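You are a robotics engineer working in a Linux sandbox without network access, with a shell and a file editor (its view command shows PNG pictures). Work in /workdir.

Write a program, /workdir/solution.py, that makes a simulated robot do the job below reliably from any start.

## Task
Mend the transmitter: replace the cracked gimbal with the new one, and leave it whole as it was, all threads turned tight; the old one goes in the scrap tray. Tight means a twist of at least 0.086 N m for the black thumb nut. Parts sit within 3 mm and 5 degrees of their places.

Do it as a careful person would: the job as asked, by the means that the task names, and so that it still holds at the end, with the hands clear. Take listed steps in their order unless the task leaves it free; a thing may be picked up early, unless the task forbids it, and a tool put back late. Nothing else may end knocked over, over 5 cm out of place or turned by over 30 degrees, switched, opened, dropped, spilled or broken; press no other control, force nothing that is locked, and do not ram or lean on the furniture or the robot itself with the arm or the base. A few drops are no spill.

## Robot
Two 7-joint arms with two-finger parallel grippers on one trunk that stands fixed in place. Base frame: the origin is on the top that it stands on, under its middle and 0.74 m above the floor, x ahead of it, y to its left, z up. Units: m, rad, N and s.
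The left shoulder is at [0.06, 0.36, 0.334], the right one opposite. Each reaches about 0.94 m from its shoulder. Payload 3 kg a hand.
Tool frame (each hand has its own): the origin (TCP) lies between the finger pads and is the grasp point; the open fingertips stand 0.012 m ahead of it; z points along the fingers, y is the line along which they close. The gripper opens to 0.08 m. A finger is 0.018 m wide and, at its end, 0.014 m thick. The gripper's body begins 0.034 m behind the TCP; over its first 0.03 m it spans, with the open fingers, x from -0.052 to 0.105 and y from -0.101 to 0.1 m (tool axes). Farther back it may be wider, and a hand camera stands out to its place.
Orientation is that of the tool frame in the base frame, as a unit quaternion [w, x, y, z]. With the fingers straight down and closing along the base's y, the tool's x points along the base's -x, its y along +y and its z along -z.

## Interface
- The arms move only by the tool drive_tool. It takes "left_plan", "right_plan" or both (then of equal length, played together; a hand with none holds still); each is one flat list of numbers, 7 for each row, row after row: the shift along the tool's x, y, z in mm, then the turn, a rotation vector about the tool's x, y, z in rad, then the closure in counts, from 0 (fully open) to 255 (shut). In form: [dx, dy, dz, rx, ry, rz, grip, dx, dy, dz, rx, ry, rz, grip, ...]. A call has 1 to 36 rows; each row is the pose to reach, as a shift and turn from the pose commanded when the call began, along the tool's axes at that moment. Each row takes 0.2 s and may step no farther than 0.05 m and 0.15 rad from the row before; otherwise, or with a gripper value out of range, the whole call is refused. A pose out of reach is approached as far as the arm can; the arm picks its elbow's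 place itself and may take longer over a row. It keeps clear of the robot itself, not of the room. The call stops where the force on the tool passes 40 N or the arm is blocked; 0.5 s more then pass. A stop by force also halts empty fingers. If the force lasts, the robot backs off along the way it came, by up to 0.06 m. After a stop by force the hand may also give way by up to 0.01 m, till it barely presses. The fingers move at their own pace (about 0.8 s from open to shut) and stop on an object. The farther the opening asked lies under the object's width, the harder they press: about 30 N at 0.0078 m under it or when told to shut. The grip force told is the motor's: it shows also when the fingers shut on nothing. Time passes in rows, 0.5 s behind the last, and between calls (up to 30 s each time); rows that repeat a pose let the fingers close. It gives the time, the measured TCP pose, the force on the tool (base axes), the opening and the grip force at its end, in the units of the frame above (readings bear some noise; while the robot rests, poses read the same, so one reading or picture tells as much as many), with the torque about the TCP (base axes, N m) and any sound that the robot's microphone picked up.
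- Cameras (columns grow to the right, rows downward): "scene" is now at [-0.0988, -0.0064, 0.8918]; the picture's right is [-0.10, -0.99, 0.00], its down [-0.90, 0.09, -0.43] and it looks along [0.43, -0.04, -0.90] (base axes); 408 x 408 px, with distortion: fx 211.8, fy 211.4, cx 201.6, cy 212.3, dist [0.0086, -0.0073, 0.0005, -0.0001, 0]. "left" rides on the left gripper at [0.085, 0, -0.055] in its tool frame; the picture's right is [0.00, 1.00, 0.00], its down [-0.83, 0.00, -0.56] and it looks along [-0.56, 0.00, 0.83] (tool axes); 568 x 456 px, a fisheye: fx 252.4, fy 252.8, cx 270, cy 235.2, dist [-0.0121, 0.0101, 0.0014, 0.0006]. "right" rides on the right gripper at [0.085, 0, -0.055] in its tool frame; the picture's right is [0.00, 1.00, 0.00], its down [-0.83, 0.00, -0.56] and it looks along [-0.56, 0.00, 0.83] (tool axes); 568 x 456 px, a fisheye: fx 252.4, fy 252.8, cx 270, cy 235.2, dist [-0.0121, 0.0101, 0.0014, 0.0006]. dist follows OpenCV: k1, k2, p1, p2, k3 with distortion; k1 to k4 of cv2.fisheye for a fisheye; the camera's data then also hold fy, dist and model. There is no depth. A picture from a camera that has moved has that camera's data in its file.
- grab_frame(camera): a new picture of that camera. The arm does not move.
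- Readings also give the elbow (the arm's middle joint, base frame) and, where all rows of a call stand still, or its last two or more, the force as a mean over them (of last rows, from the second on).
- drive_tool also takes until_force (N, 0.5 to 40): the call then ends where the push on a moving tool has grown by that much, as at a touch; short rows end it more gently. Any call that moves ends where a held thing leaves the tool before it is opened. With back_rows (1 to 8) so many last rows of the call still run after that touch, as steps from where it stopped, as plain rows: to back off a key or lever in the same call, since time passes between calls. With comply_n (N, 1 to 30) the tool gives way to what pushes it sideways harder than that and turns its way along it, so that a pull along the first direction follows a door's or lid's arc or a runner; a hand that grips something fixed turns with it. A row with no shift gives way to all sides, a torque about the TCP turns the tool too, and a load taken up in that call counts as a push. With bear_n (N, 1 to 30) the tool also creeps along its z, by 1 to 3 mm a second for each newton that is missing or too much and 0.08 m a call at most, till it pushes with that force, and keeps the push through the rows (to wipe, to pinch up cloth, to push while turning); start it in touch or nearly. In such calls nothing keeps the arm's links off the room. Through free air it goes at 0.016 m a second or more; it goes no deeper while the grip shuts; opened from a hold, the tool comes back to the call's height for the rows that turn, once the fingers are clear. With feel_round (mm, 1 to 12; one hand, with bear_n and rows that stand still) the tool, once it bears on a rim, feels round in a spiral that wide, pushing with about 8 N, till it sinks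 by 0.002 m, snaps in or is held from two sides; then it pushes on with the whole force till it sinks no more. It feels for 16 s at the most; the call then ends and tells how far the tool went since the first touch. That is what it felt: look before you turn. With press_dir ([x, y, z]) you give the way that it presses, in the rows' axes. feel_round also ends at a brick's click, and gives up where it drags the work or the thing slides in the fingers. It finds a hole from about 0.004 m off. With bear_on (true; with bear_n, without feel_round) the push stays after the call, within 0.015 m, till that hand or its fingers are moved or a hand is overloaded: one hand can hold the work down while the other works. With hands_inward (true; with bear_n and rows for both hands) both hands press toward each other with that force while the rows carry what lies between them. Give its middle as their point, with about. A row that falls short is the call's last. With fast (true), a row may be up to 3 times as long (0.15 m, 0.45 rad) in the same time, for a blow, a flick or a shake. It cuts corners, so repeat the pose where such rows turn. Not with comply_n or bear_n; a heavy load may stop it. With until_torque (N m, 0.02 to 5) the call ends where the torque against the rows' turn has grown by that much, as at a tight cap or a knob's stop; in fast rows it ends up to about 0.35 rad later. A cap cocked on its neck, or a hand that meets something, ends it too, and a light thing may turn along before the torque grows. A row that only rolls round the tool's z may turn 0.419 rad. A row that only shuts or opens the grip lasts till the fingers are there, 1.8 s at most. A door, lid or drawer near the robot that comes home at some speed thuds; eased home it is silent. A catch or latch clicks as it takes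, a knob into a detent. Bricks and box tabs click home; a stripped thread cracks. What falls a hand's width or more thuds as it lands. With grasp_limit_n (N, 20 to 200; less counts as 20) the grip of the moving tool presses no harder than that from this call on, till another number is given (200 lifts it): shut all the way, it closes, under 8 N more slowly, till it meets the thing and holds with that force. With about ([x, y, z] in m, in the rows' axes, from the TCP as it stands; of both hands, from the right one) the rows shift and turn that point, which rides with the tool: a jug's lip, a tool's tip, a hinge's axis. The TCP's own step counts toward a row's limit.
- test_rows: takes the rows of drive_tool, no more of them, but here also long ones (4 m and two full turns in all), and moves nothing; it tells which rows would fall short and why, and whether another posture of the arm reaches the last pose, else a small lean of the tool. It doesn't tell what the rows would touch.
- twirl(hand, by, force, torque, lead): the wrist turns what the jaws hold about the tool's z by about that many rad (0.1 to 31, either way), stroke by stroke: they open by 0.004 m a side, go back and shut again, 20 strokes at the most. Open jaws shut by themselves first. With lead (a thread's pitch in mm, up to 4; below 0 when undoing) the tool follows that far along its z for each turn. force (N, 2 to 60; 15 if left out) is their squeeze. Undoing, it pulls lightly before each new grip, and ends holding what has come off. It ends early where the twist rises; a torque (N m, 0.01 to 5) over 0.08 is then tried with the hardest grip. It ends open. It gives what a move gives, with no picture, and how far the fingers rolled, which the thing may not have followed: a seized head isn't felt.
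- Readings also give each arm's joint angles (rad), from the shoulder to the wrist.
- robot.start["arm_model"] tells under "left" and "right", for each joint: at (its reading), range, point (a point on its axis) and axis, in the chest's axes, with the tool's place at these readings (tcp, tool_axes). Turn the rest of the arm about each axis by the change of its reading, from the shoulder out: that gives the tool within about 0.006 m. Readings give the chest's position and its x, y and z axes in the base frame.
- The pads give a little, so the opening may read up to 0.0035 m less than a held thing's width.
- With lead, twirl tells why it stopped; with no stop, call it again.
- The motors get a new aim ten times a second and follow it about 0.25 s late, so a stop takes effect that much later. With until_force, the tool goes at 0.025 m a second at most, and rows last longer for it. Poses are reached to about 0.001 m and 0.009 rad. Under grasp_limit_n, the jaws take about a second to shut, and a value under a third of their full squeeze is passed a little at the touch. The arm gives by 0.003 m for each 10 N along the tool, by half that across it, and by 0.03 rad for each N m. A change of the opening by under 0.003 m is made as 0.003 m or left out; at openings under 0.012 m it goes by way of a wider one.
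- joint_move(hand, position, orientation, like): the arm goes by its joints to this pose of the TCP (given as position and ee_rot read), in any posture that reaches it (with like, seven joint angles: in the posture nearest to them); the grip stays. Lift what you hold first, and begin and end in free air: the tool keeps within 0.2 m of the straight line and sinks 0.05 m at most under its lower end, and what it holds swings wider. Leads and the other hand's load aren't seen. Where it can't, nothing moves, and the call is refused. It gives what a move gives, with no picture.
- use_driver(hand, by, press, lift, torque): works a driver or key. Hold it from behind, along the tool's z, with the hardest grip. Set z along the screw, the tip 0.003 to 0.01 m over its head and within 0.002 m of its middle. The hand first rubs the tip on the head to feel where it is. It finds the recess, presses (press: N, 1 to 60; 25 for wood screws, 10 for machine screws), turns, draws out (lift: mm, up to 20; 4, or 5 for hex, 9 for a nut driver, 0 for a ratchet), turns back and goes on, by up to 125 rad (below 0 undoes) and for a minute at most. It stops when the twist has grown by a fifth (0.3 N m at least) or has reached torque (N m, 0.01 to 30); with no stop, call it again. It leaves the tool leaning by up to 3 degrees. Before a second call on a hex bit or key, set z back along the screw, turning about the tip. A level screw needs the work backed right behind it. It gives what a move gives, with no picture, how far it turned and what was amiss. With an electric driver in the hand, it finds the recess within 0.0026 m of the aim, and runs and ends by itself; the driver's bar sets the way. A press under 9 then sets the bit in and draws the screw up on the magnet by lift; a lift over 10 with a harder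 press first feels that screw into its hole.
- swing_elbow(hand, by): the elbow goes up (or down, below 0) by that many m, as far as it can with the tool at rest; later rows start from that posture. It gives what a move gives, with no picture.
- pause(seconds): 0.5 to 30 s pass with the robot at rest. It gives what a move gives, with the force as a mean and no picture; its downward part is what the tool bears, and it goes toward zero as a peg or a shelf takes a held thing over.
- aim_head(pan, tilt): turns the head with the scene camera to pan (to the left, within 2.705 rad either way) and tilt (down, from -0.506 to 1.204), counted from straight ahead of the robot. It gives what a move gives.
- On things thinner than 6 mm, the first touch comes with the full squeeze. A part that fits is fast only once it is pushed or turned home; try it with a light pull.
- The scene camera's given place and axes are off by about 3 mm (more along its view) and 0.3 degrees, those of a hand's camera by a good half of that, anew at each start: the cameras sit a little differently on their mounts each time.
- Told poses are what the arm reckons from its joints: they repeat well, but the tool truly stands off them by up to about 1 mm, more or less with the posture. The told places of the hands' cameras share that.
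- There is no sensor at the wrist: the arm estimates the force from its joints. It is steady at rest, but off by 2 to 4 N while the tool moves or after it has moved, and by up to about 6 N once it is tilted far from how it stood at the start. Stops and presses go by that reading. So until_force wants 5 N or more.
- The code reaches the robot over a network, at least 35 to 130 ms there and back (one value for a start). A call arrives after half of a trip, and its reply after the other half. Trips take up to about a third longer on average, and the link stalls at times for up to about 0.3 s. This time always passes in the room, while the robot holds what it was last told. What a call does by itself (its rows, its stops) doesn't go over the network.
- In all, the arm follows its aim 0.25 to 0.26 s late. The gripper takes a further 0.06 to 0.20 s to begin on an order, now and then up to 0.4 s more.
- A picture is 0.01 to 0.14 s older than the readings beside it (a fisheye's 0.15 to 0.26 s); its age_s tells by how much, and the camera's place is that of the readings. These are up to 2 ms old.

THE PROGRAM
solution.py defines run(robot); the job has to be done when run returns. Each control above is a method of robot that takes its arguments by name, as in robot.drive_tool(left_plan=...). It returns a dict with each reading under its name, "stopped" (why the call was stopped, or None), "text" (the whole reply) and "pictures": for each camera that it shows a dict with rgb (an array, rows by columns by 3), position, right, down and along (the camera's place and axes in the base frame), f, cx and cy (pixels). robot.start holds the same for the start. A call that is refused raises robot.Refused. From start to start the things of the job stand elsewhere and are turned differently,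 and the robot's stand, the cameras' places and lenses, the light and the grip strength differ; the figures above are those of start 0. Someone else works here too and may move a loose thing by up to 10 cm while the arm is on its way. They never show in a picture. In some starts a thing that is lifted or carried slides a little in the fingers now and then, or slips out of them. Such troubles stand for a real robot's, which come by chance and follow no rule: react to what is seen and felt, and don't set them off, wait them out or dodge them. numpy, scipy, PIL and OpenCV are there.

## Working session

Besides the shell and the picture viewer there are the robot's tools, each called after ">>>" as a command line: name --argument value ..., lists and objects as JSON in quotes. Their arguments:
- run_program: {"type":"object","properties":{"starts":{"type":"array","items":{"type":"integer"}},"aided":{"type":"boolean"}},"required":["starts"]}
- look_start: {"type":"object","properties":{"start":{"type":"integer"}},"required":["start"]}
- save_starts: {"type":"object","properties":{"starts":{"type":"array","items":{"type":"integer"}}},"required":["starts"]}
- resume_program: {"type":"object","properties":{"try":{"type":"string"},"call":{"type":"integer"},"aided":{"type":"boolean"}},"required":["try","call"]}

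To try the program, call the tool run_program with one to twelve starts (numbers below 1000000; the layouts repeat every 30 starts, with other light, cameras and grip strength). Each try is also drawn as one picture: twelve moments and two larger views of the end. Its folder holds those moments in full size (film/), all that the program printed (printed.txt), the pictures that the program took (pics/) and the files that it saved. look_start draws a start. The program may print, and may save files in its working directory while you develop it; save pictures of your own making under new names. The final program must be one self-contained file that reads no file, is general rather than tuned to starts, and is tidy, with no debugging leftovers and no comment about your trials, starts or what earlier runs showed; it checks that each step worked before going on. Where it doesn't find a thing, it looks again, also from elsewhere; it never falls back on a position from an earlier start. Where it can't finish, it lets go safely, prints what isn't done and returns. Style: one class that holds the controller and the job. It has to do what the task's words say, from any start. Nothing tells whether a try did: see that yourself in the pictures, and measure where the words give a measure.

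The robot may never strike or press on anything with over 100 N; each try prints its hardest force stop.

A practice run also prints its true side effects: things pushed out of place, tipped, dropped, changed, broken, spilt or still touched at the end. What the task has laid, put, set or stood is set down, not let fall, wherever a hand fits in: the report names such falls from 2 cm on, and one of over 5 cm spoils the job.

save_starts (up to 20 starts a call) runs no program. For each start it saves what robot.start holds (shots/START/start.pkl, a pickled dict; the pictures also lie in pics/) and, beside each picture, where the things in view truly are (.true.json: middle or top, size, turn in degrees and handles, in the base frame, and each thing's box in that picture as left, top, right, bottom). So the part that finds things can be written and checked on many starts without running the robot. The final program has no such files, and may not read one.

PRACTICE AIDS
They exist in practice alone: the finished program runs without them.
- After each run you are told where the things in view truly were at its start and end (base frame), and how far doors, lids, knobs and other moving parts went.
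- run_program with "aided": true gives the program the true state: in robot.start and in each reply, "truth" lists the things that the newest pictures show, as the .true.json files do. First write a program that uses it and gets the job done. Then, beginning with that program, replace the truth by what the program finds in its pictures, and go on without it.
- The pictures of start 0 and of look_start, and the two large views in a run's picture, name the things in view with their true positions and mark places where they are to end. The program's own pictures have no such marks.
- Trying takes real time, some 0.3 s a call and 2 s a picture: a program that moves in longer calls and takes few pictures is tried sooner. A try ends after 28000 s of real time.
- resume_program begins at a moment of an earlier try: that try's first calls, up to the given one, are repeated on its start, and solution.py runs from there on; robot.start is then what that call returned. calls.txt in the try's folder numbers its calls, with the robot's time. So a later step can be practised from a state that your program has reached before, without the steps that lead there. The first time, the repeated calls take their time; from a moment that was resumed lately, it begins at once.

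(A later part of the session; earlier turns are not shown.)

```bash
cd /workdir && wc -l core.py && sed -n 1,330p core.py
```

```text
887 core.py
"""Replace the cracked gimbal of a transmitter and put the old one in the scrap tray.

Lengths are in mm and angles in degrees. A pose is a 4x4 matrix in the base frame.
A part's origin is the middle of its foot, with x toward the antenna when it is fitted.
A hand's origin is its TCP; unturned, its fingers point down, close along y, and its
camera is on the -x side. Parts are found by fitting their edges to the hand cameras.
"""
from itertools import product
from types import SimpleNamespace as Record

import cv2
import numpy as np
from numpy.linalg import inv, norm
from scipy.ndimage import maximum_filter1d
from scipy.spatial.transform import Rotation

# ------------------------------------------------------------------------ geometry

UP = np.array([0.0, 0.0, 1.0])


def pose(x=0.0, y=0.0, z=0.0, yaw=0.0, lean=(0.0, 0.0)):
    """A pose turned by yaw about z and then leaning about x and y."""
    matrix = np.eye(4)
    matrix[:3, :3] = cv2.Rodrigues(np.radians([*lean, 0.0]))[0] @ cv2.Rodrigues(np.radians(yaw) * UP)[0]
    matrix[:3, 3] = x, y, z
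    return matrix


def apply(place, points):
    return np.asarray(points) @ place[:3, :3].T + place[:3, 3]


def wrap(angle, period=360):
    return (angle + period / 2) % period - period / 2


def yaw_of(place):
    return np.degrees(np.arctan2(place[1, 0] - place[0, 1], place[0, 0] + place[1, 1]))


def lean_of(place):
    return np.degrees(Rotation.from_matrix((place @ pose(yaw=-yaw_of(place)))[:3, :3]).as_rotvec()[:2])


def upright(place, z=None):
    """The pose without its lean, at another height if one is given."""
    return pose(*place[:2, 3], place[2, 3] if z is None else z, yaw_of(place))


def apart(a, b):
    return norm(a[:2, 3] - b[:2, 3])


def room_round(place, blocks, points):
    """How near the points come to blocks (middle x, half x, half y, foot) that rise without end from a pose."""
    points, blocks = apply(inv(place), points), np.array(blocks)[:, :, None]
    outside = [abs(points[:, 0] - blocks[:, 0]) - blocks[:, 1], abs(points[:, 1]) - blocks[:, 2],
               blocks[:, 3] - points[:, 2]]
    return norm(np.maximum(outside, 0), axis=0).min()


# --------------------------------------------------------------------- edge models
# A model has one row for each edge point: its place, the edge's direction (with the
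# inside on its left), the colour that is stronger inside, and the height of the wall
# under it. Where that wall faces the camera, the edge is seen at the wall's foot.

LIGHT = np.full(3, 1 / 3)
DARK = -LIGHT
RED = np.array([1.0, -0.9, -0.1])
GREEN = np.array([-1.2, 1.6, -0.4])
BLUE = np.array([-1.0, 0.0, 1.0])
YELLOW = np.array([0.5, 0.5, -0.8])
PURPLE = np.array([0.3, -1.0, 0.7])
ANY = np.zeros(3)
HIDDEN = -1


def edges(points, along, colour, wall):
    along = along / norm(along, axis=-1, keepdims=True)
    return np.hstack([np.ones((len(points), 1)) * column for column in (points, along, colour, wall)])


def line(a, b, colour, wall=0, step=3.0):
    along = np.subtract(b, a)
    shares = np.linspace(0, 1, 2 + max(1, int(norm(along) / step)))[1:-1, None]
    return edges(a + shares * along, along, colour, wall)


def polygon(corners, z, colour, wall=0, step=3.0):
    sides = zip(corners, np.roll(corners, -1, axis=0))
    return np.vstack([line([*a, z], [*b, z], colour, wall, step) for a, b in sides])


def box(x, y, z, half, colour, wall=0, step=3.0, rounding=0):
    rim = polygon([x, y] + np.array([[1, -1], [1, 1], [-1, 1], [-1, -1]]) * half, z, colour, wall, step)
    return rim[(abs(rim[:, :2] - [x, y]) < np.subtract(half, rounding)).any(axis=1)]


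def disc(x, y, z, radius, colour, wall=0, count=32):
    angles = np.linspace(0, 2 * np.pi, count, endpoint=False)
    out = np.column_stack([np.cos(angles), np.sin(angles), np.zeros(count)])
    return edges([x, y, z] + radius * out, np.cross(UP, out), colour, wall)


def pad(side):
    """The dark pad of a fully open finger."""
    corners = [(x, side * y, z) for x, y, z in ((7, 49.15, 5.1), (-9, 49.15, 5.1), (-9, 49.15, -8.8), (-9, 41, -8.8))]
    corners = corners[::side]
    return np.vstack([line(a, b, DARK, step=1.5) for a, b in zip(corners, corners[1:])])


# marks: patches of colour that give a part away, as (place, colour, radius round it).
# period: the turn after which it looks the same. slack: how far a fit may shift (x, y, z)
# and turn it. match: the share of its edges that has to be seen. half: half its footprint.
# grasp, width, opening: where it is held, how wide it is there, and the jaws' gap beside it.
SHELL = Record(
    model=np.vstack([box(0, 0, 18, (63, 86), LIGHT, 18, step=6, rounding=18), box(-20, 0, 31.3, (16, 11), DARK),
                     box(0, 0, 31, (40, 15), ANY, step=14), *(disc(8, y, 18, 23, DARK) for y in (46, -46)),
                     *(box(-23, y, 18.3, (2, 9), DARK, step=2) for y in (46, -46))]),
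    marks=[((-20, 0, 31), DARK, 23)], period=360, slack=(5, 5, 4, 5, 5, 5), match=0.55, half=(63, 86),
    grasp=(-8, 0, 32.5), yaws=(0, 180), width=29.5, opening=39)
CLAMP = Record(
    model=np.vstack([box(0, 0, 2, (28, 75), ANY, step=6, rounding=7), box(0, 0, 13.8, (14.9, 5.9), BLUE, 11, step=2),
                     *(disc(0, y, 2, 23, ANY) for y in (46, -46))]),
    marks=[((0, 0, 10), BLUE, 23)], period=180, slack=(5, 5, 4, 5, 5, 5), match=0.5, half=(28, 75),
    grasp=(0, 0, 17.5), yaws=(0, 180), width=11.3, opening=17.5)
GIMBAL = Record(
    model=np.vstack([disc(0, 0, 36.6, 17.75, DARK), disc(0, 0, 34.5, 22, LIGHT, 4.5), disc(0, 0, 62.5, 4, RED, 12, 16),
                     polygon([(25, -25), (25, 25), (-15, 25), (-25, 15), (-25, -25)], 30, DARK, 30, step=5),
                     polygon([(-14.6, 24.6), (-24.6, 14.6), (-18.6, 14.6), (-14.6, 18.6)], 30, YELLOW, step=1.5)]),
    marks=[((0, 0, 57), RED, 14), ((-18.5, 18.5, 30), YELLOW, 9)], period=360, slack=(5, 5, 4, 5, 5, 5), match=0.55,
    half=(25, 25), grasp=(0, 0, 32.5), yaws=(0, 90, -90, 180), width=49.3, opening=59)
NUT = Record(
    model=np.vstack([disc(0, 0, 12, 8.4, DARK, 10), disc(0, 0, 12, 2.7, DARK, count=12)]),
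    marks=[((0, 0, 7), DARK, 16)], period=0, slack=(5, 5, 0.1, 0.1, 0.1, 0.1), match=0.65, half=(9, 9),
    grasp=(0, 0, 14.7), yaws=range(0, 360, 45), width=15.9, opening=26)
TRAY = Record(
    model=box(0, 0, 28, (50, 50), RED, 20, step=4, rounding=10),
    marks=[((0, 0, 14), RED, 85)], period=90, slack=(8, 8, 0.3, 0.2, 0.2, 8), match=0.55, half=(50, 50))
CASE = Record(
    model=np.vstack([box(0, 0, 24, (62.9, 85.9), DARK, HIDDEN, step=4, rounding=18),
                     box(86, 0, 15, (5, 32.4), DARK), box(-40, 0, 19, (17.5, 32.7), PURPLE, step=4),
                     *(box(x, 0, 12, (2.3, 4.8), LIGHT, step=2) for x in (-12.3, 47.8)),
                     *(polygon([(-17.5, y + 8.5), (-17.5, y), (-9, y + 8.5)], 14, YELLOW, step=2) for y in (63, -29)),
                     *(disc(-44, y, 46.2, 2.6, LIGHT, 7, 12) for y in (66, -66))]),
    marks=[((-39, 0, 18), PURPLE, 44)], period=360, slack=(4, 4, 0.5, 0.2, 0.2, 3), match=0.4)
PADS = np.vstack([pad(1), pad(-1)])
LABEL = [(-9, y, 36.6) for y in (-8, 0, 8)]

# -------------------------------------------------------------------------- vision


def project(view, points):
    """Pixels of base-frame points in a fisheye picture."""
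    seen = (points - view.eye[:3, 3]) @ view.eye[:3, :3]
    radius = np.hypot(seen[..., 0], seen[..., 1]) + 1e-9
    angle = np.arctan2(radius, seen[..., 2])
    bent = angle * np.polyval([*view.dist[::-1], 1], angle ** 2)
    return view.centre + view.focal * seen[..., :2] * (bent / radius)[..., None]


def sample(image, pixels):
    flat = pixels.reshape(len(pixels), -1, 2).astype(np.float32)
    return cv2.remap(image, flat, None, cv2.INTER_LINEAR).reshape(pixels.shape[:-1] + image.shape[2:])


def cover(view, points):
    """Note that the body spanned by these points hides what lies behind it."""
    cv2.fillConvexPoly(view.clear, cv2.convexHull(project(view, points).astype(np.int32)), 0)


def plan_view(view, middle, z, half, cell):
    """A level grid of points, their colours and whether they are in sight."""
    axes = [centre + np.arange(-reach, reach + 1, cell) for centre, reach in zip(middle, half)]
    points = np.stack(np.broadcast_arrays(axes[0][:, None], axes[1], z), axis=-1)
    pixels = project(view, points)
    return points, sample(view.rgb, pixels), sample(view.clear, pixels) > 0.9


def outline(view, model, places):
    """For each pose: the model's edge points, their pixels, the way outward there, and which are in sight."""
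    turns, shifts = places[:, :3, :3], places[:, None, :3, 3]
    eyes = (view.eye[:3, 3] - shifts) @ turns
    facing = (np.cross(model[:, 3:6], UP) * (eyes - model[:, :3])).sum(axis=-1) > 0
    points = (model[:, :3] - (facing * model[:, 9])[..., None] * UP) @ turns.swapaxes(1, 2) + shifts
    pixels = project(view, points)
    along = project(view, points + 0.2 * model[:, 3:6] @ turns.swapaxes(1, 2)) - pixels
    outward = along[..., ::-1] * [-1, 1] / (norm(along, axis=-1, keepdims=True) + 1e-9)
    return points, pixels, outward, (sample(view.clear, pixels) > 0.9) & ~(facing & (model[:, 9] == HIDDEN))


def contrast(view, model, pixels, across):
    """How strongly each edge's colour falls off from the inner side to the outer."""
    fall = sample(view.rgb, pixels - across) - sample(view.rgb, pixels + across)
    return np.where(model[:, 6:9].any(axis=1), (fall * model[:, 6:9]).sum(axis=-1), 0.6 * norm(fall, axis=-1))


def fit(view, model, guess, slack, spans=(6, 4, 2.5, 2)):
    """Draw a pose onto the picture's edges. Returns it with the share of edges that it meets."""
    place, total, index = guess.copy(), np.zeros(6), np.arange(len(model))
    stiffness = 1 / np.concatenate([slack[:3], np.radians(slack[3:])]) ** 2
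    for span in spans:
        points, pixels, outward, seen = (item[0] for item in outline(view, model, place[None]))
        steps = np.arange(-span - 0.5, span + 0.6, 0.5)
        tracks = pixels + steps[:, None, None] * outward
        fall = contrast(view, model, tracks, outward) * (sample(view.clear, tracks) > 0.5)
        peaks = fall[1:-1] * (fall[1:-1] >= fall[:-2]) * (fall[1:-1] >= fall[2:])
        best = np.argmax(peaks * np.exp(-0.5 * (steps[1:-1, None] / span) ** 2), axis=0)
        before, peak, after = (fall[best + k, index] for k in range(3))
        offsets = steps[best + 1] + 0.25 * np.clip((after - before) / (2 * peak - before - after + 1e-6), -1, 1)
        trust = seen * np.clip((peaks[best, index] - 4) / 10, 0, 1)
        shifts = np.stack([((project(view, points + 0.1 * axis) - pixels) * outward).sum(axis=1) / 0.1
                           for axis in np.eye(3)], axis=1)
        jacobian = np.hstack([shifts, np.cross(points - place[:3, 3], shifts)])
        change = np.zeros(6)
        for scale in (span, span / 2, span / 4, span / 4):
            weighted = jacobian.T * trust / (1 + ((offsets - jacobian @ change) / scale) ** 2) ** 2
            change = np.linalg.solve(weighted @ jacobian + np.diag(stiffness), weighted @ offsets - stiffness * total)
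        total += change
        place[:3, :3] = cv2.Rodrigues(change[3:])[0] @ place[:3, :3]
        place[:3, 3] += change[:3]
    met = trust * (abs(offsets - jacobian @ change) < 1)
    return place, met.sum() / max(seen.sum(), 0.6 * len(model))


def best_fit(view, model, guesses, slack, count=3):
    """Fit the most promising of many guesses and return the best result."""
    guesses, sparse = np.array(guesses), model[::1 + len(model) // 80]
    _, pixels, outward, seen = outline(view, sparse, guesses)
    scores = (np.clip(contrast(view, sparse, pixels, 2 * outward), -10, 40) * seen).sum(axis=1)
    fits = [fit(view, model, guess, slack) for guess in guesses[np.argsort(-scores)[:count]]]
    return max(fits, key=lambda result: result[1])


def patches(view, colour, radius, middle, half, z, count):
    """Level places where a patch of a colour stands out from all that is round it."""
    cell = max(2.5, radius / 7)
    points, rgb, clear = plan_view(view, middle, z, np.add(half, radius), cell)
    shade = cv2.GaussianBlur((rgb @ colour).astype(np.float32), (0, 0), radius / cell / 7)
    size = round(radius / cell)
    ring = cv2.circle(np.zeros((2 * size + 1,) * 2, np.uint8), (size, size), size, 1)
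    score = cv2.GaussianBlur(np.maximum(shade - cv2.dilate(shade, ring), 0) * clear, (0, 0), size / 3)
    tops = (score == cv2.dilate(score, np.ones((size, size)))) & (score > 1)
    tops &= (abs(points[..., :2] - middle) < half).all(axis=-1)
    return points[tops][np.argsort(-score[tops])[:count]]


def detect(view, kind, middle, half, levels):
    """All poses at which the picture shows a kind of part, the best first."""
    leans = [(0, 0)] + [size * np.array([np.cos(way), np.sin(way)]) for size in (10, 20) if kind.slack[3] > 1
                        for way in np.linspace(0, 2 * np.pi, size // 2 + 1, endpoint=False)]
    yaws = np.arange(-kind.period / 2, kind.period / 2 + 1, 8)
    turns = np.array([pose(lean=lean) for lean in leans])[:, None] @ np.array([pose(yaw=yaw) for yaw in yaws])
    turns, eye, found = turns.reshape(-1, 4, 4), view.eye[:3, 3], []
    for mark, colour, radius in kind.marks:
        for patch in patches(view, colour, radius, middle, half, levels[0] + mark[2], 4 if kind.period else 16):
            for level in levels:
                guesses, along = turns.copy(), (level + mark[2] - eye[2]) / (patch[2] - eye[2])
                guesses[:, :3, 3] = eye + along * (patch - eye) - turns[:, :3, :3] @ mark
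                place, match = best_fit(view, kind.model, guesses, kind.slack, 2)
                if match > kind.match / 2:
                    found.append(fit(view, kind.model, place, kind.slack))
    return [place for place, match in sorted(found, key=lambda result: -result[1]) if match > kind.match]


def is_cracked(view, place):
    """Whether the gimbal at this pose wears the red label."""
    points = np.array([apply(place @ pose(x), LABEL) for x in np.linspace(-3, 3, 5)])
    rgb = sample(view.rgb, project(view, points)).mean(axis=0)
    return bool((rgb @ RED > 0.25 * rgb[:, 0]).all())


# ------------------------------------------------------------------- robot and job

TOOL = np.diag([-1.0, 1.0, -1.0, 1.0])
MOUNT = pose(-85, 0, 55.4, yaw=90, lean=(0, 145.8))
SHOULDERS = {"left": pose(60, 360), "right": pose(60, -360)}
SIGNS = {"left": 1, "right": -1}
REACH = (300, 770)
OPEN = 80
HOVER, SAFE_HEIGHT, SURVEY_HEIGHT, FREE_HEIGHT = 16, 125, 280, 340
PITCH = 0.8
THREAD_TURN = 2160
TIGHT = 0.19


def raised(hand):
    """The hand's pose above all that is on the board."""
    return pose(z=max(0, SAFE_HEIGHT - hand[2, 3])) @ hand


class TransmitterRepair:
    """Works one arm at a time and checks every step with that arm's camera."""

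    def __init__(self, robot):
        self.robot = robot
        self.reading = robot.start
        self.side = "right"
        self.opening = OPEN
        self.mounts = {}
        self.overview = None
        self.held = None
        self.grip = None
        self.parts = []
        self.case = self.add_part("lower shell", CASE)
        self.shell = self.add_part("face shell", SHELL, pose(z=24), (25, 197))
        self.clamp = self.add_part("gimbal clamp", CLAMP, pose(8, 0, 36), (132, 100))
        self.nuts = [self.add_part("right thumb nut", NUT, pose(-44, -66, 42), (128, -145)),
                     self.add_part("left thumb nut", NUT, pose(-44, 66, 42), (128, -90))]
        self.old = self.add_part("cracked gimbal", GIMBAL, pose(8, 46, 6), (130, 0))
        self.good = self.add_part("good gimbal", GIMBAL, pose(8, -46, 6))
        self.new = self.add_part("new gimbal", GIMBAL, None, (130, 0))
        self.tray = self.add_part("scrap tray", TRAY)

    def add_part(self, name, kind, seat=None, spot=None):
        """Seat and spot are where, from the lower shell, it is fitted and best set aside."""
        self.parts.append(Record(name=name, kind=kind, seat=seat, spot=spot, fitted=seat is not None, pose=None))
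        return self.parts[-1]

    # Moving

    def call(self, control, **arguments):
        self.reading = getattr(self.robot, control)(**arguments)
        return self.reading["stopped"] or ""

    def hand(self):
        place = pose(*np.multiply(self.reading[self.side + "_position"], 1000))
        place[:3, :3] = Rotation.from_quat(np.roll(self.reading[self.side + "_ee_rot"], -1)).as_matrix()
        return place @ TOOL
```

```bash
cd /workdir && sed -n 330,640p core.py
```

```text
        return place @ TOOL

    def gap(self):
        return 1000 * self.reading[self.side + "_finger_gap"]

    def easy_yaw(self, place):
        """The hand's yaw at this place with the wrist in the middle of its range."""
        x, y = place[:2, 3] - SHOULDERS[self.side][:2, 3]
        return np.degrees(np.arctan2(y, x)) - 55 * SIGNS[self.side]

    def wrist_turn(self, place):
        """How far the wrist is turned from there. About half a turn counts toward the side it is on now."""
        bias = 0.15 * SIGNS[self.side] * (np.degrees(self.reading[self.side + "_joint angles"][6]) + 40)
        return bias + wrap(yaw_of(place) - self.easy_yaw(place) - bias)

    def route(self, targets, step, turn=7.5):
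        """Poses on straight lines from the hand through the targets, turning the way the wrist can."""
        stops = [np.array([*place[:3, 3], self.easy_yaw(place) + self.wrist_turn(place), *lean_of(place)])
                 for place in (self.hand(), *targets)]
        poses = []
        for a, b in zip(stops, stops[1:]):
            count = 1 + int(max(norm((b - a)[:3]) / step, (abs(b - a)[3] + norm((b - a)[4:])) / turn))
            poses += [pose(*values[:4], values[4:]) for values in np.linspace(a, b, count + 1)[1:]]
        return poses

    def plan(self, poses, openings=None):
        back, rows = inv(self.hand() @ TOOL), []
        for place, opening in zip(poses, openings or [self.opening] * len(poses)):
            step = back @ place @ TOOL
            rows += [*step[:3, 3], *Rotation.from_matrix(step[:3, :3]).as_rotvec(), 255 * (1 - opening / OPEN)]
        return {self.side + "_plan": [float(value) for value in rows]}

    def can_reach(self, *targets):
        if any(abs(self.wrist_turn(place)) > 150 for place in targets):
            return False
        return "fall short" not in self.robot.test_rows(**self.plan(self.route(targets, 200, 60)))["text"]

    def move(self, *targets, step=45, settle=0, **options):
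        """Go through the targets. Returns whether the hand got there without being stopped."""
        poses = self.route(targets, step) + [targets[-1]] * settle
        for first in range(0, len(poses), 36):
            if self.call("drive_tool", **self.plan(poses[first:first + 36]), **options):
                return False
            if norm(self.hand()[:3, 3] - poses[first:first + 36][-1][:3, 3]) > 7:
                return False
        return True

    def ease(self, target, force=10, step=4.5):
        """Go slowly and stop at a touch. The force is only an estimate, so a touch has to be felt twice."""
        for _ in range(4):
            before = self.hand()
            if self.move(target, step=step, until_force=force):
                return True
            if norm((self.hand() - before)[:3, 3]) < 1.5:
                break
        return False

    def travel(self, target):
        """Take the empty hand to a high pose. Where it has no room to turn at once, it turns farther on."""
        if self.hand()[2, 3] < SAFE_HEIGHT - 10 and not self.move(raised(self.hand()), step=25):
            return False
        return self.move(target, settle=1) or self.move(
            pose(*self.board_middle(), SURVEY_HEIGHT, yaw_of(self.hand())),
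            pose(*self.board_middle(), SURVEY_HEIGHT, yaw_of(target)), target, settle=1)

    def set_jaws(self, opening):
        self.opening = opening
        self.call("drive_tool", **self.plan([self.hand()]), grasp_limit_n=200)

    def swing(self, target, shoulder):
        """Go by the joints to a high pose, with the elbow up and the shoulder turned inward this far."""
        if self.hand()[2, 3] < SURVEY_HEIGHT - 10 and not self.move(upright(self.hand(), SURVEY_HEIGHT)):
            return
        x, y = target[:2, 3] - SHOULDERS[self.side][:2, 3]
        heading, yaw = -SIGNS[self.side] * np.array([np.arctan2(y, x), np.radians(yaw_of(target))])
        like = [np.radians(shoulder), -0.3, heading - np.radians(shoulder), 2.4, 0, 1.0, heading - yaw]
        quaternion = np.roll(Rotation.from_matrix((target @ TOOL)[:3, :3]).as_quat(), 1)
        try:
            self.call("joint_move", hand=self.side, position=(target[:3, 3] / 1000).tolist(),
                      orientation=quaternion.tolist(), like=[float(angle) for angle in like])
        except self.robot.Refused:
            self.move(target)

    def rest(self):
        """Raise the working arm and turn it aside, out of the other arm's way."""
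        hand, aside = self.hand(), pose(430, 540 * SIGNS[self.side], FREE_HEIGHT + 30)
        if hand[2, 3] < FREE_HEIGHT - 10:
            self.move(upright(hand, FREE_HEIGHT))
        self.opening = OPEN
        self.move(pose(400, 300 * SIGNS[self.side], FREE_HEIGHT), aside)
        self.swing(aside, 35)

    def use_arm(self, side):
        if side != self.side:
            self.rest()
            self.side = side
            self.swing(pose(400, 250 * SIGNS[side], FREE_HEIGHT + 30), 25)
            self.survey(self.case)

    @staticmethod
    def strain(side, *places):
        """How far the worst of these places lies outside the arm's easy reach."""
        radii = [apart(place, SHOULDERS[side]) for place in places]
        return max(0, REACH[0] - min(radii), max(radii) - REACH[1])

    # Seeing

    def view_of(self, picture):
        hand, half_gap = self.hand(), self.gap() / 2
        view = Record(rgb=cv2.GaussianBlur(picture["rgb"].astype(np.float32), (0, 0), 0.7),
                      eye=hand @ self.mounts.get(self.side, MOUNT), dist=np.array(picture["dist"]),
                      focal=np.array([picture["f"], picture["fy"]]), centre=np.array([picture["cx"], picture["cy"]]),
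                      clear=np.zeros(picture["rgb"].shape[:2], np.float32))
        cv2.circle(view.clear, tuple(int(value) for value in view.centre), 275, 1, -1)
        if self.side not in self.mounts and half_gap > OPEN / 2 - 0.3:
            seen, match = fit(view, PADS, hand, (5, 5, 5, 0.1, 0.1, 0.1), spans=(14, 10, 6, 3, 2))
            if match > 0.75:
                self.mounts[self.side] = inv(seen) @ view.eye
                view.eye = hand @ self.mounts[self.side]
        finger = list(product((-10, 10), ((-0.5, -9.5), (15, -9.5), (-0.5, 6), (27, 24), (27, 40), (5, 40))))
        for side in (1, -1):
            cover(view, apply(hand, [(x, side * (half_gap + y), z) for x, (y, z) in finger]))
        for y in range(-200, 200, 20):
            cover(view, apply(hand, list(product([-9], (y, y + 20), (32, 150)))))
        return view

    def look(self):
        """A picture with the arm at rest. The first one places the camera on the hand by the finger pads."""
        self.call("pause", seconds=0.5)
        return self.view_of(self.robot.grab_frame(camera=self.side)["pictures"][self.side])

    def seat_of(self, part):
        return self.case.pose @ part.seat

    def board_middle(self):
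        return np.array([290.0, 60.0]) if self.case.pose is None else apply(self.case.pose, (45, 0, 0))[:2]

    def floor_under(self, place):
        """The height of the face shell, the tray, the board or the table at this place."""
        for floor, half in ((self.shell.pose @ pose(z=18), SHELL.half), (self.tray.pose @ pose(z=4), TRAY.half),
                            (self.case.pose @ pose(45), (125, 300))):
            if (abs((inv(floor) @ place)[:2, 3]) < half).all():
                return floor[2, 3]
        return self.case.pose[2, 3] - 10

    def could_be(self, view, part, place):
        """Whether something that looks like this part is not one of its twins, and a nut rests on something."""
        if part.kind is NUT and abs(place[2, 3] - self.floor_under(place)) > 3:
            return False
        twins = [other for other in self.parts if other.kind is part.kind and other is not part]
        if any(other.pose is not None and apart(other.pose, place) < 1.3 * part.kind.half[0] for other in twins):
            return False
        return part.kind is not GIMBAL or is_cracked(view, place) == (part is self.old)

    def track(self, view, part):
        """Refine a part's pose if it is still about where it was."""
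        if part.pose is None:
            return False
        kind = part.kind
        nearby = [pose(x, y) @ part.pose for x, y in product(np.linspace(-4.5, 4.5, 7), repeat=2)]
        place, match = max(fit(view, kind.model, part.pose, kind.slack),
                           best_fit(view, kind.model, nearby, kind.slack, 1), key=lambda result: result[1])
        if match > kind.match:
            self.note(part, place)
        return match > kind.match

    def locate(self, view, part):
        """Find a part where it was or anywhere else in the picture."""
        if part is self.case and self.shell.fitted:
            part = self.shell
        if self.track(view, part):
            return True
        board = 10 if self.case.pose is None else self.case.pose[2, 3]
        levels = board + np.array([0] if part is self.case or part is self.tray else [0, -10, 4, 19, 42])
        half = (230, 420) if self.case.pose is None else (175, 360)
        for place in detect(view, part.kind, self.board_middle() - (35, 0), half, levels):
            if self.could_be(view, part, place):
                self.note(part, place)
                return True
        return False

    def note(self, part, place):
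        """Record a pose. The lower shell's pose, which a fitted face shell also tells, places all fitted parts."""
        part.pose = place
        if part is self.case or (part is self.shell and part.fitted):
            self.case.pose = upright(place if part is self.case else place @ inv(part.seat))
            for other in self.parts:
                if other.fitted and other is not part:
                    other.pose = self.seat_of(other)

    def survey(self, *wanted):
        """Look over the board, from one standpoint after another until the wanted parts are found."""
        missing = list(wanted)
        for offset in ((0, 0), (20, -130), (20, 130), (80, 0), (-40, -60), (60, -250), (100, 250)):
            standpoint = pose(*self.board_middle() + offset, SURVEY_HEIGHT)
            self.opening = OPEN
            self.travel(standpoint)
            if abs(self.reading[self.side + "_joint angles"][2]) > 1.1:
                self.swing(standpoint, 50)
            view = self.look()
            if offset == (0, 0):
                self.overview = view
            missing = [part for part in missing if not self.locate(view, part)]
            if not missing:
                return
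        raise RuntimeError(f"the {missing[0].name} is not to be seen")

    def check_hold(self):
        """Measure how the held part sits in the fingers. Returns the picture, or None if the part is gone."""
        part = self.held
        view, hand, hold = self.look(), self.hand(), inv(self.grip)
        if abs(self.gap() - part.kind.width) > 3:
            part.pose = upright(hand @ hold, self.floor_under(hand))
            return None
        if part.kind is NUT:
            slides, slack = product([0], range(-8, 5), [0]), (0.15, 0.15, 4, 0.5, 0.5, 0.1)
        else:
            slides, slack = product(range(-6, 7, 2), range(-8, 5, 2), range(-15, 16, 3)), (2, 2, 2, 1, 1, 1)
        guesses = [hand @ pose(x, 0, z, lean=(0, pitch)) @ hold for x, z, pitch in slides]
        place, match = max(fit(view, part.kind.model, hand @ hold, slack),
                           best_fit(view, part.kind.model, guesses, slack, 2), key=lambda result: result[1])
        part.pose = place if match > 0.4 else hand @ hold
        self.grip = inv(part.pose) @ hand
        points = part.kind.model[:, :3]
        cover(view, apply(part.pose, np.vstack([points, points * [1, 1, 0]])))
        return view

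    # Choosing grips and places

    def obstacles(self, part):
        """Points on top of all things but this part, the leaflet behind the board included."""
        leaflet = [(175 + 0.4 * z, y, z) for y, z in product(range(-300, 301, 15), range(0, 130, 15))]
        return np.vstack([apply(other.pose, other.kind.model[:, :3]) for other in self.parts if other is not part]
                         + [apply(self.case.pose, leaflet)])

    def clearance(self, hand, part):
        """The room round the fingers, the body and the camera of a hand that holds this part."""
        jaw = part.kind.opening / 2
        blocks = [(0, 9, jaw + 14, -12), (0, 11, jaw + 27, 10), (6, 46, 101, 34), (-52, 53, 45, 34)]
        return room_round(hand, blocks, self.obstacles(part))

    def choose_grip(self, part, goal):
        """A hand pose on the part that the arm reaches, both there and, if one is given, at the goal."""
        kind, options = part.kind, []
        for yaw, pitch in product(kind.yaws, (0, 12, -12, 24, -24) if goal is None else [0]):
            grip = pose(*kind.grasp, yaw) @ pose(lean=(0, pitch))
            hands = [part.pose @ grip] + ([] if goal is None or kind is NUT else [goal @ grip])
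            room = min(self.clearance(hand, part) for hand in hands)
            cost = 60 * max(0, 4 - room) + 5 * abs(pitch) + sum(abs(yaw_of(hand)) for hand in hands + hands[1:]) / 8
            if room > 0.5:
                options.append((cost, yaw, grip, hands))
        for _, yaw, grip, hands in sorted(options, key=lambda option: option[0]):
            if self.can_reach(*(place for hand in hands for place in (raised(hand), hand, raised(hand)))):
                if kind is NUT:
                    part.pose, grip = part.pose @ pose(yaw=yaw), pose(yaw=-yaw) @ grip
                return grip
        return None

    def free_spot(self, part, grip, sides, tried=()):
        """A pose on the bare board, near the part's own spot, at which these arms can set it down and take it."""
        cell, board = 4, self.case.pose[2, 3]
        points, rgb, clear = plan_view(self.overview, self.board_middle(), board, (160, 340), cell)
        bare = clear & (rgb[..., 1] > 1.08 * np.maximum(rgb[..., 0], rgb[..., 2]))
        bare &= rgb[..., 1] > 0.7 * np.median(rgb[bare, 1])
        wish = apply(self.case.pose, (*part.spot, 0))
        for (margin, room), yaw in product(((8, 5), (2, 3)), part.kind.yaws):
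            footprint = np.ones([2 * int(np.ceil((half + margin) / cell)) + 1 for half in part.kind.half])
            spots = points[cv2.erode(bare.astype(np.uint8), footprint, borderValue=0) > 0]
            refused = list(tried)
            for spot in spots[np.argsort(norm(spots - wish, axis=1))]:
                place = pose(*spot, yaw)
                hand = place @ grip
                if (any(self.strain(side, hand) for side in sides) or any(apart(place, other) < 25 for other in refused)
                        or any(apart(hand, shoulder) < 225 for shoulder in SHOULDERS.values())
                        or self.clearance(hand, part) < room):
                    continue
                if self.can_reach(raised(hand), hand):
                    return place
                refused.append(place)
                if len(refused) > 12:
                    break
        raise RuntimeError(f"there is no room on the board for the {part.name}")

    # Handling

    def take(self, part, grip):
        """Grip a part and lift it, looking at it on the way down. Returns whether it is in the hand."""
        self.opening = part.kind.opening
        if not (self.travel(raised(part.pose @ grip)) and self.track(self.look(), part)
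                and self.ease(pose(z=28) @ part.pose @ grip) and self.track(self.look(), part)):
            return self.let_go()
        target = (upright(part.pose) if norm(lean_of(part.pose)) < 2.5 else part.pose) @ grip
        if not (self.ease(target @ pose(z=15)) and self.ease(target)):
            return self.let_go()
        self.move(target)
        self.set_jaws(0)
        return self.lift(part, grip)

    def lift(self, part, grip):
        hand = self.hand()
        if abs(self.gap() - part.kind.width) > 3:
            return self.let_go(part)
        self.held, self.grip, part.fitted = part, grip, False
        return self.ease(pose(z=15) @ hand, 20) or self.give_up_hold()

    def let_go(self, part=None):
        """Open the jaws round a part, if one is given, and draw the hand up. Returns False: nothing is held."""
        if part:
            self.set_jaws(max(part.kind.opening, min(OPEN, self.gap() + 5)))
        self.held = None
        out = self.hand() @ pose(z=15)
```

```bash
cd /workdir && sed -n 640,1000p core.py
```

```text
        out = self.hand() @ pose(z=15)
        self.move(out, raised(out), step=14)
        return False

    def give_up_hold(self):
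        """Set the part down where it is, if it is still in the fingers."""
        part = self.held
        if self.check_hold():
            self.ease(pose(z=-part.pose[2, 3]) @ self.hand(), 7)
            part.pose = self.hand() @ inv(self.grip)
        return self.let_go(part)

    def carry(self, goal):
        """Take the held part over its goal, passing low above the things on the way so that it can't fall far."""
        part, things = self.held, self.obstacles(self.held)
        poses = [self.hand(), *self.route([pose(z=HOVER) @ goal @ self.grip], 20)]
        for hand in poses:
            while min(room_round(hand @ inv(self.grip), [(0, *part.kind.half, 0)], things),
                      self.clearance(hand, part)) < 12:
                hand[2, 3] += 4
        heights = maximum_filter1d([hand[2, 3] for hand in poses], 3)
        for index, hand in enumerate(poses):
            hand[2, 3] = max(heights[index:])
        return self.move(poses[0], *poses, step=22, settle=1)

    def lower(self, goal, guide):
        """Carry the held part to its goal till it touches, watching it and the thing that guides it there."""
        view = self.carry(goal()) and self.check_hold()
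        if not view or (guide and not self.track(view, guide)):
            return False
        if self.held.pose[2, 3] - goal()[2, 3] > HOVER + 5:
            if not (self.ease(pose(z=HOVER) @ goal() @ self.grip) and self.check_hold()):
                return False
        target = goal() @ self.grip
        self.move(pose(z=self.hand()[2, 3] - target[2, 3]) @ target)
        if self.ease(pose(z=2) @ target, 7, step=2):
            self.move(pose(z=-4) @ target, step=1.5, until_force=6)
        self.held.pose = self.hand() @ inv(self.grip)
        return abs(self.gap() - self.held.kind.width) < 3

    def set_down(self, goal, guide=None):
        """Set the held part down at its goal. Where something is in the way, it stays in the hand."""
        part = self.held
        if not self.lower(goal, guide) or part.pose[2, 3] - goal()[2, 3] > 5:
            return False
        part.pose = upright(part.pose, goal()[2, 3])
        self.let_go(part)
        return True

    def insert(self, goal, guide=None):
        """Bring the held part home into a close seat, feeling for it if need be. The jaws stay shut."""
        part = self.held
        for _ in range(3):
            if not self.lower(goal, guide):
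                return False
            for feel in ({}, {"feel_round": 4}):
                self.call("drive_tool", **self.plan([self.hand()] * 8), bear_n=6 if part.kind is NUT else 12, **feel)
                if not self.check_hold():
                    return False
                if part.pose[2, 3] - goal()[2, 3] < 2.2 and apart(part.pose, goal()) < 4:
                    return True
        return False

    def set_held_aside(self):
        """Put the held part on the board so that it can be gripped anew."""
        tried = []
        while len(tried) < 3 and self.check_hold():
            tried.append(self.free_spot(self.held, self.grip, [self.side], tried))
            if self.set_down(lambda: tried[-1]):
                return
        self.give_up_hold()

    def fetch(self, part, goal, sight=False):
        """Get a part into a hand that can bring it to the goal, by way of a spot on the board if need be.

        With sight, the hand first looks at the lower shell from over the goal, where the part will hide it.
        """
        sides = sorted(SIGNS, key=lambda side: (self.strain(side, part.pose), self.strain(side, goal),
                                                side != self.side))
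        for side in sides:
            self.use_arm(side)
            grip = None if self.strain(side, goal) > 25 else self.choose_grip(part, goal)
            if grip is not None:
                if sight and self.travel(raised(goal @ grip)):
                    self.track(self.look(), self.case)
                return self.take(part, grip)
            grip = self.choose_grip(part, None)
            if grip is not None:
                spot = self.free_spot(part, grip, SIGNS)
                if self.take(part, grip):
                    self.set_down(lambda: spot)
                return False
        raise RuntimeError(f"the {part.name} is out of reach")

    def lies_at(self, part, goal, within):
        """Look whether a part stands level at the goal."""
        return (self.track(self.look(), part) and apart(part.pose, goal) < within
                and abs(part.pose[2, 3] - goal[2, 3]) < 2.5 and norm(lean_of(part.pose)) < 3.5)

    # Threads

    def stroke_at(self, place):
        """The lowest and highest yaw of the longest stroke that the hand can make on a nut."""
        easy = self.easy_yaw(place)
        for span, inset in product((180, 135, 90), range(0, 100, 16)):
            ends = sorted(easy + SIGNS[self.side] * (135 - inset - turn) for turn in (0, span))
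            hands = [pose(*place[:2, 3], place[2, 3] + NUT.grasp[2], yaw) for yaw in (ends[0] - 5, ends[1] + 5)]
            if self.can_reach(raised(hands[0]), *hands):
                return ends
        raise RuntimeError("the hand has no room to turn a thumb nut")

    def spin(self, nut, turn, stroke):
        """Run a nut along its thread by this turn (above zero undoes) in long strokes, ending open at their start."""
        x, y, z = apply(self.seat_of(nut), NUT.grasp)
        rise = PITCH / 360
        start, z = (stroke[0], z) if turn > 0 else (stroke[1], z + THREAD_TURN * rise)
        self.opening = NUT.opening
        self.move(pose(x, y, z, start))
        while abs(turn) > 1:
            part = np.sign(turn) * min(abs(turn), stroke[1] - stroke[0])
            angles = np.linspace(0, part, 2 + int(abs(part) / 23))
            forth = [pose(x, y, z + angle * rise, start + angle) for angle in (0, *angles, part)]
            z, turn = z + part * rise, turn - part
            back = [pose(x, y, z, start + angle) for angle in angles[::-1]]
            openings = [NUT.opening] + [0] * (len(forth) - 1) + [NUT.opening] * len(back)
            if self.call("drive_tool", **self.plan(forth + back, openings), grasp_limit_n=200 if part > 0 else 20):
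                self.set_jaws(NUT.opening)
                self.move(back[-1])

    def reach_nut(self, nut, yaw):
        """Bring the open jaws round a nut that sits on its stud."""
        self.opening = NUT.opening
        self.travel(pose(*self.seat_of(nut)[:2, 3], SAFE_HEIGHT, yaw))
        self.ease(pose(*apply(self.seat_of(nut), NUT.grasp) + 28 * UP, yaw))
        self.track(self.look(), self.shell)
        if not self.ease(pose(*apply(self.seat_of(nut), NUT.grasp), yaw)):
            raise RuntimeError(f"something is in the way of the {nut.name}")

    # The steps of the job

    def attempts(self, *wanted):
        """Begin each try at a step with a fresh look at the things that it needs."""
        for _ in range(6):
            if self.held:
                self.set_held_aside()
            self.survey(self.case, *wanted)
            yield
        raise RuntimeError("six tries did not do it")

    def inspect(self):
        for self.side in ("left", "right"):
            self.view_of(self.robot.start["pictures"][self.side])
        self.move(upright(self.hand(), max(FREE_HEIGHT, self.hand()[2, 3])))
        self.side = "left"
        self.use_arm("right")
        self.survey(self.tray, self.new)
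        self.travel(raised(self.case.pose @ pose(20)))
        view = self.look()
        self.track(view, self.shell)
        if is_cracked(view, self.good.pose):
            self.old.seat, self.good.seat = self.good.seat, self.old.seat
            self.note(self.shell, self.shell.pose)
        if not is_cracked(view, self.old.pose) or is_cracked(view, self.good.pose):
            raise RuntimeError("it is not plain which gimbal is cracked")
        self.new.seat = self.old.seat

    def unscrew(self, nut):
        for _ in self.attempts(self.tray, self.new):
            spot = self.free_spot(nut, pose(*NUT.grasp), [self.side])
            stroke = self.stroke_at(nut.pose)
            self.reach_nut(nut, stroke[0])
            self.spin(nut, THREAD_TURN + 180, stroke)
            self.set_jaws(0)
            seat = self.seat_of(self.shell)
            if self.lift(nut, pose(*NUT.grasp)):
                if self.lies_at(self.shell, seat, 5):
                    break
                self.give_up_hold()
        if not (self.set_down(lambda: spot) and self.lies_at(nut, spot, 8)):
            self.set_aside(nut)

    def set_aside(self, part):
        for _ in self.attempts(self.tray, self.new, part):
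            spot = self.free_spot(part, pose(*part.kind.grasp), [self.side])
            if self.fetch(part, spot) and self.set_down(lambda: spot) and self.lies_at(part, spot, 8):
                return

    def scrap(self, part):
        def goal():
            return self.tray.pose @ pose(z=4)

        for _ in self.attempts(self.tray, self.new, part):
            if self.fetch(part, goal()) and self.set_down(goal, self.tray) and self.lies_at(part, goal(), 18):
                return

    def refit(self, part):
        for _ in self.attempts(part):
            if not (self.fetch(part, self.seat_of(part), sight=True) and self.insert(lambda: self.seat_of(part))):
                continue
            self.let_go(part)
            if part is not self.shell:
                self.track(self.look(), self.case)
            part.fitted = self.lies_at(part, self.seat_of(part), 3)
            if part.fitted:
                return

    def screw_on(self, nut):
        def goal():
            return pose(*apply(self.seat_of(nut), (0, 0, 5)), np.clip(0, *stroke))

        for _ in self.attempts(nut):
            if not self.fetch(nut, self.seat_of(nut)):
                continue
            stroke = self.stroke_at(self.seat_of(nut))
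            if not self.insert(goal, self.shell):
                continue
            self.held = None
            self.set_jaws(NUT.opening)
            self.spin(nut, 90 - THREAD_TURN, stroke)
            stop = self.call("twirl", hand=self.side, by=25, lead=PITCH, force=25, torque=TIGHT)
            nut.fitted = "rose to the torque" in stop
            nut.pose = self.seat_of(nut)
            self.let_go(nut)
            if nut.fitted and self.lies_at(nut, self.seat_of(nut), 2.5):
                return

    def run(self):
        steps = [("find the parts", self.inspect),
                 *((f"take off the {nut.name}", self.unscrew, nut) for nut in self.nuts),
                 *((f"take off the {part.name}", self.set_aside, part) for part in (self.shell, self.clamp)),
                 ("put the cracked gimbal in the scrap tray", self.scrap, self.old),
                 *((f"fit the {part.name}", self.refit, part) for part in (self.new, self.clamp, self.shell)),
                 *((f"tighten the {nut.name}", self.screw_on, nut) for nut in self.nuts)]
        try:
            while steps:
                _, action, *arguments = steps[0]
                action(*arguments)
                steps.pop(0)
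            print("The transmitter is mended and the cracked gimbal is in the scrap tray.")
        except (RuntimeError, self.robot.Refused) as trouble:
            print(f"Stopped, because {trouble}. Not done: {'; '.join(step[0] for step in steps)}.")
            if self.held:
                self.give_up_hold()
        self.rest()


def run(robot):
    TransmitterRepair(robot).run()
```

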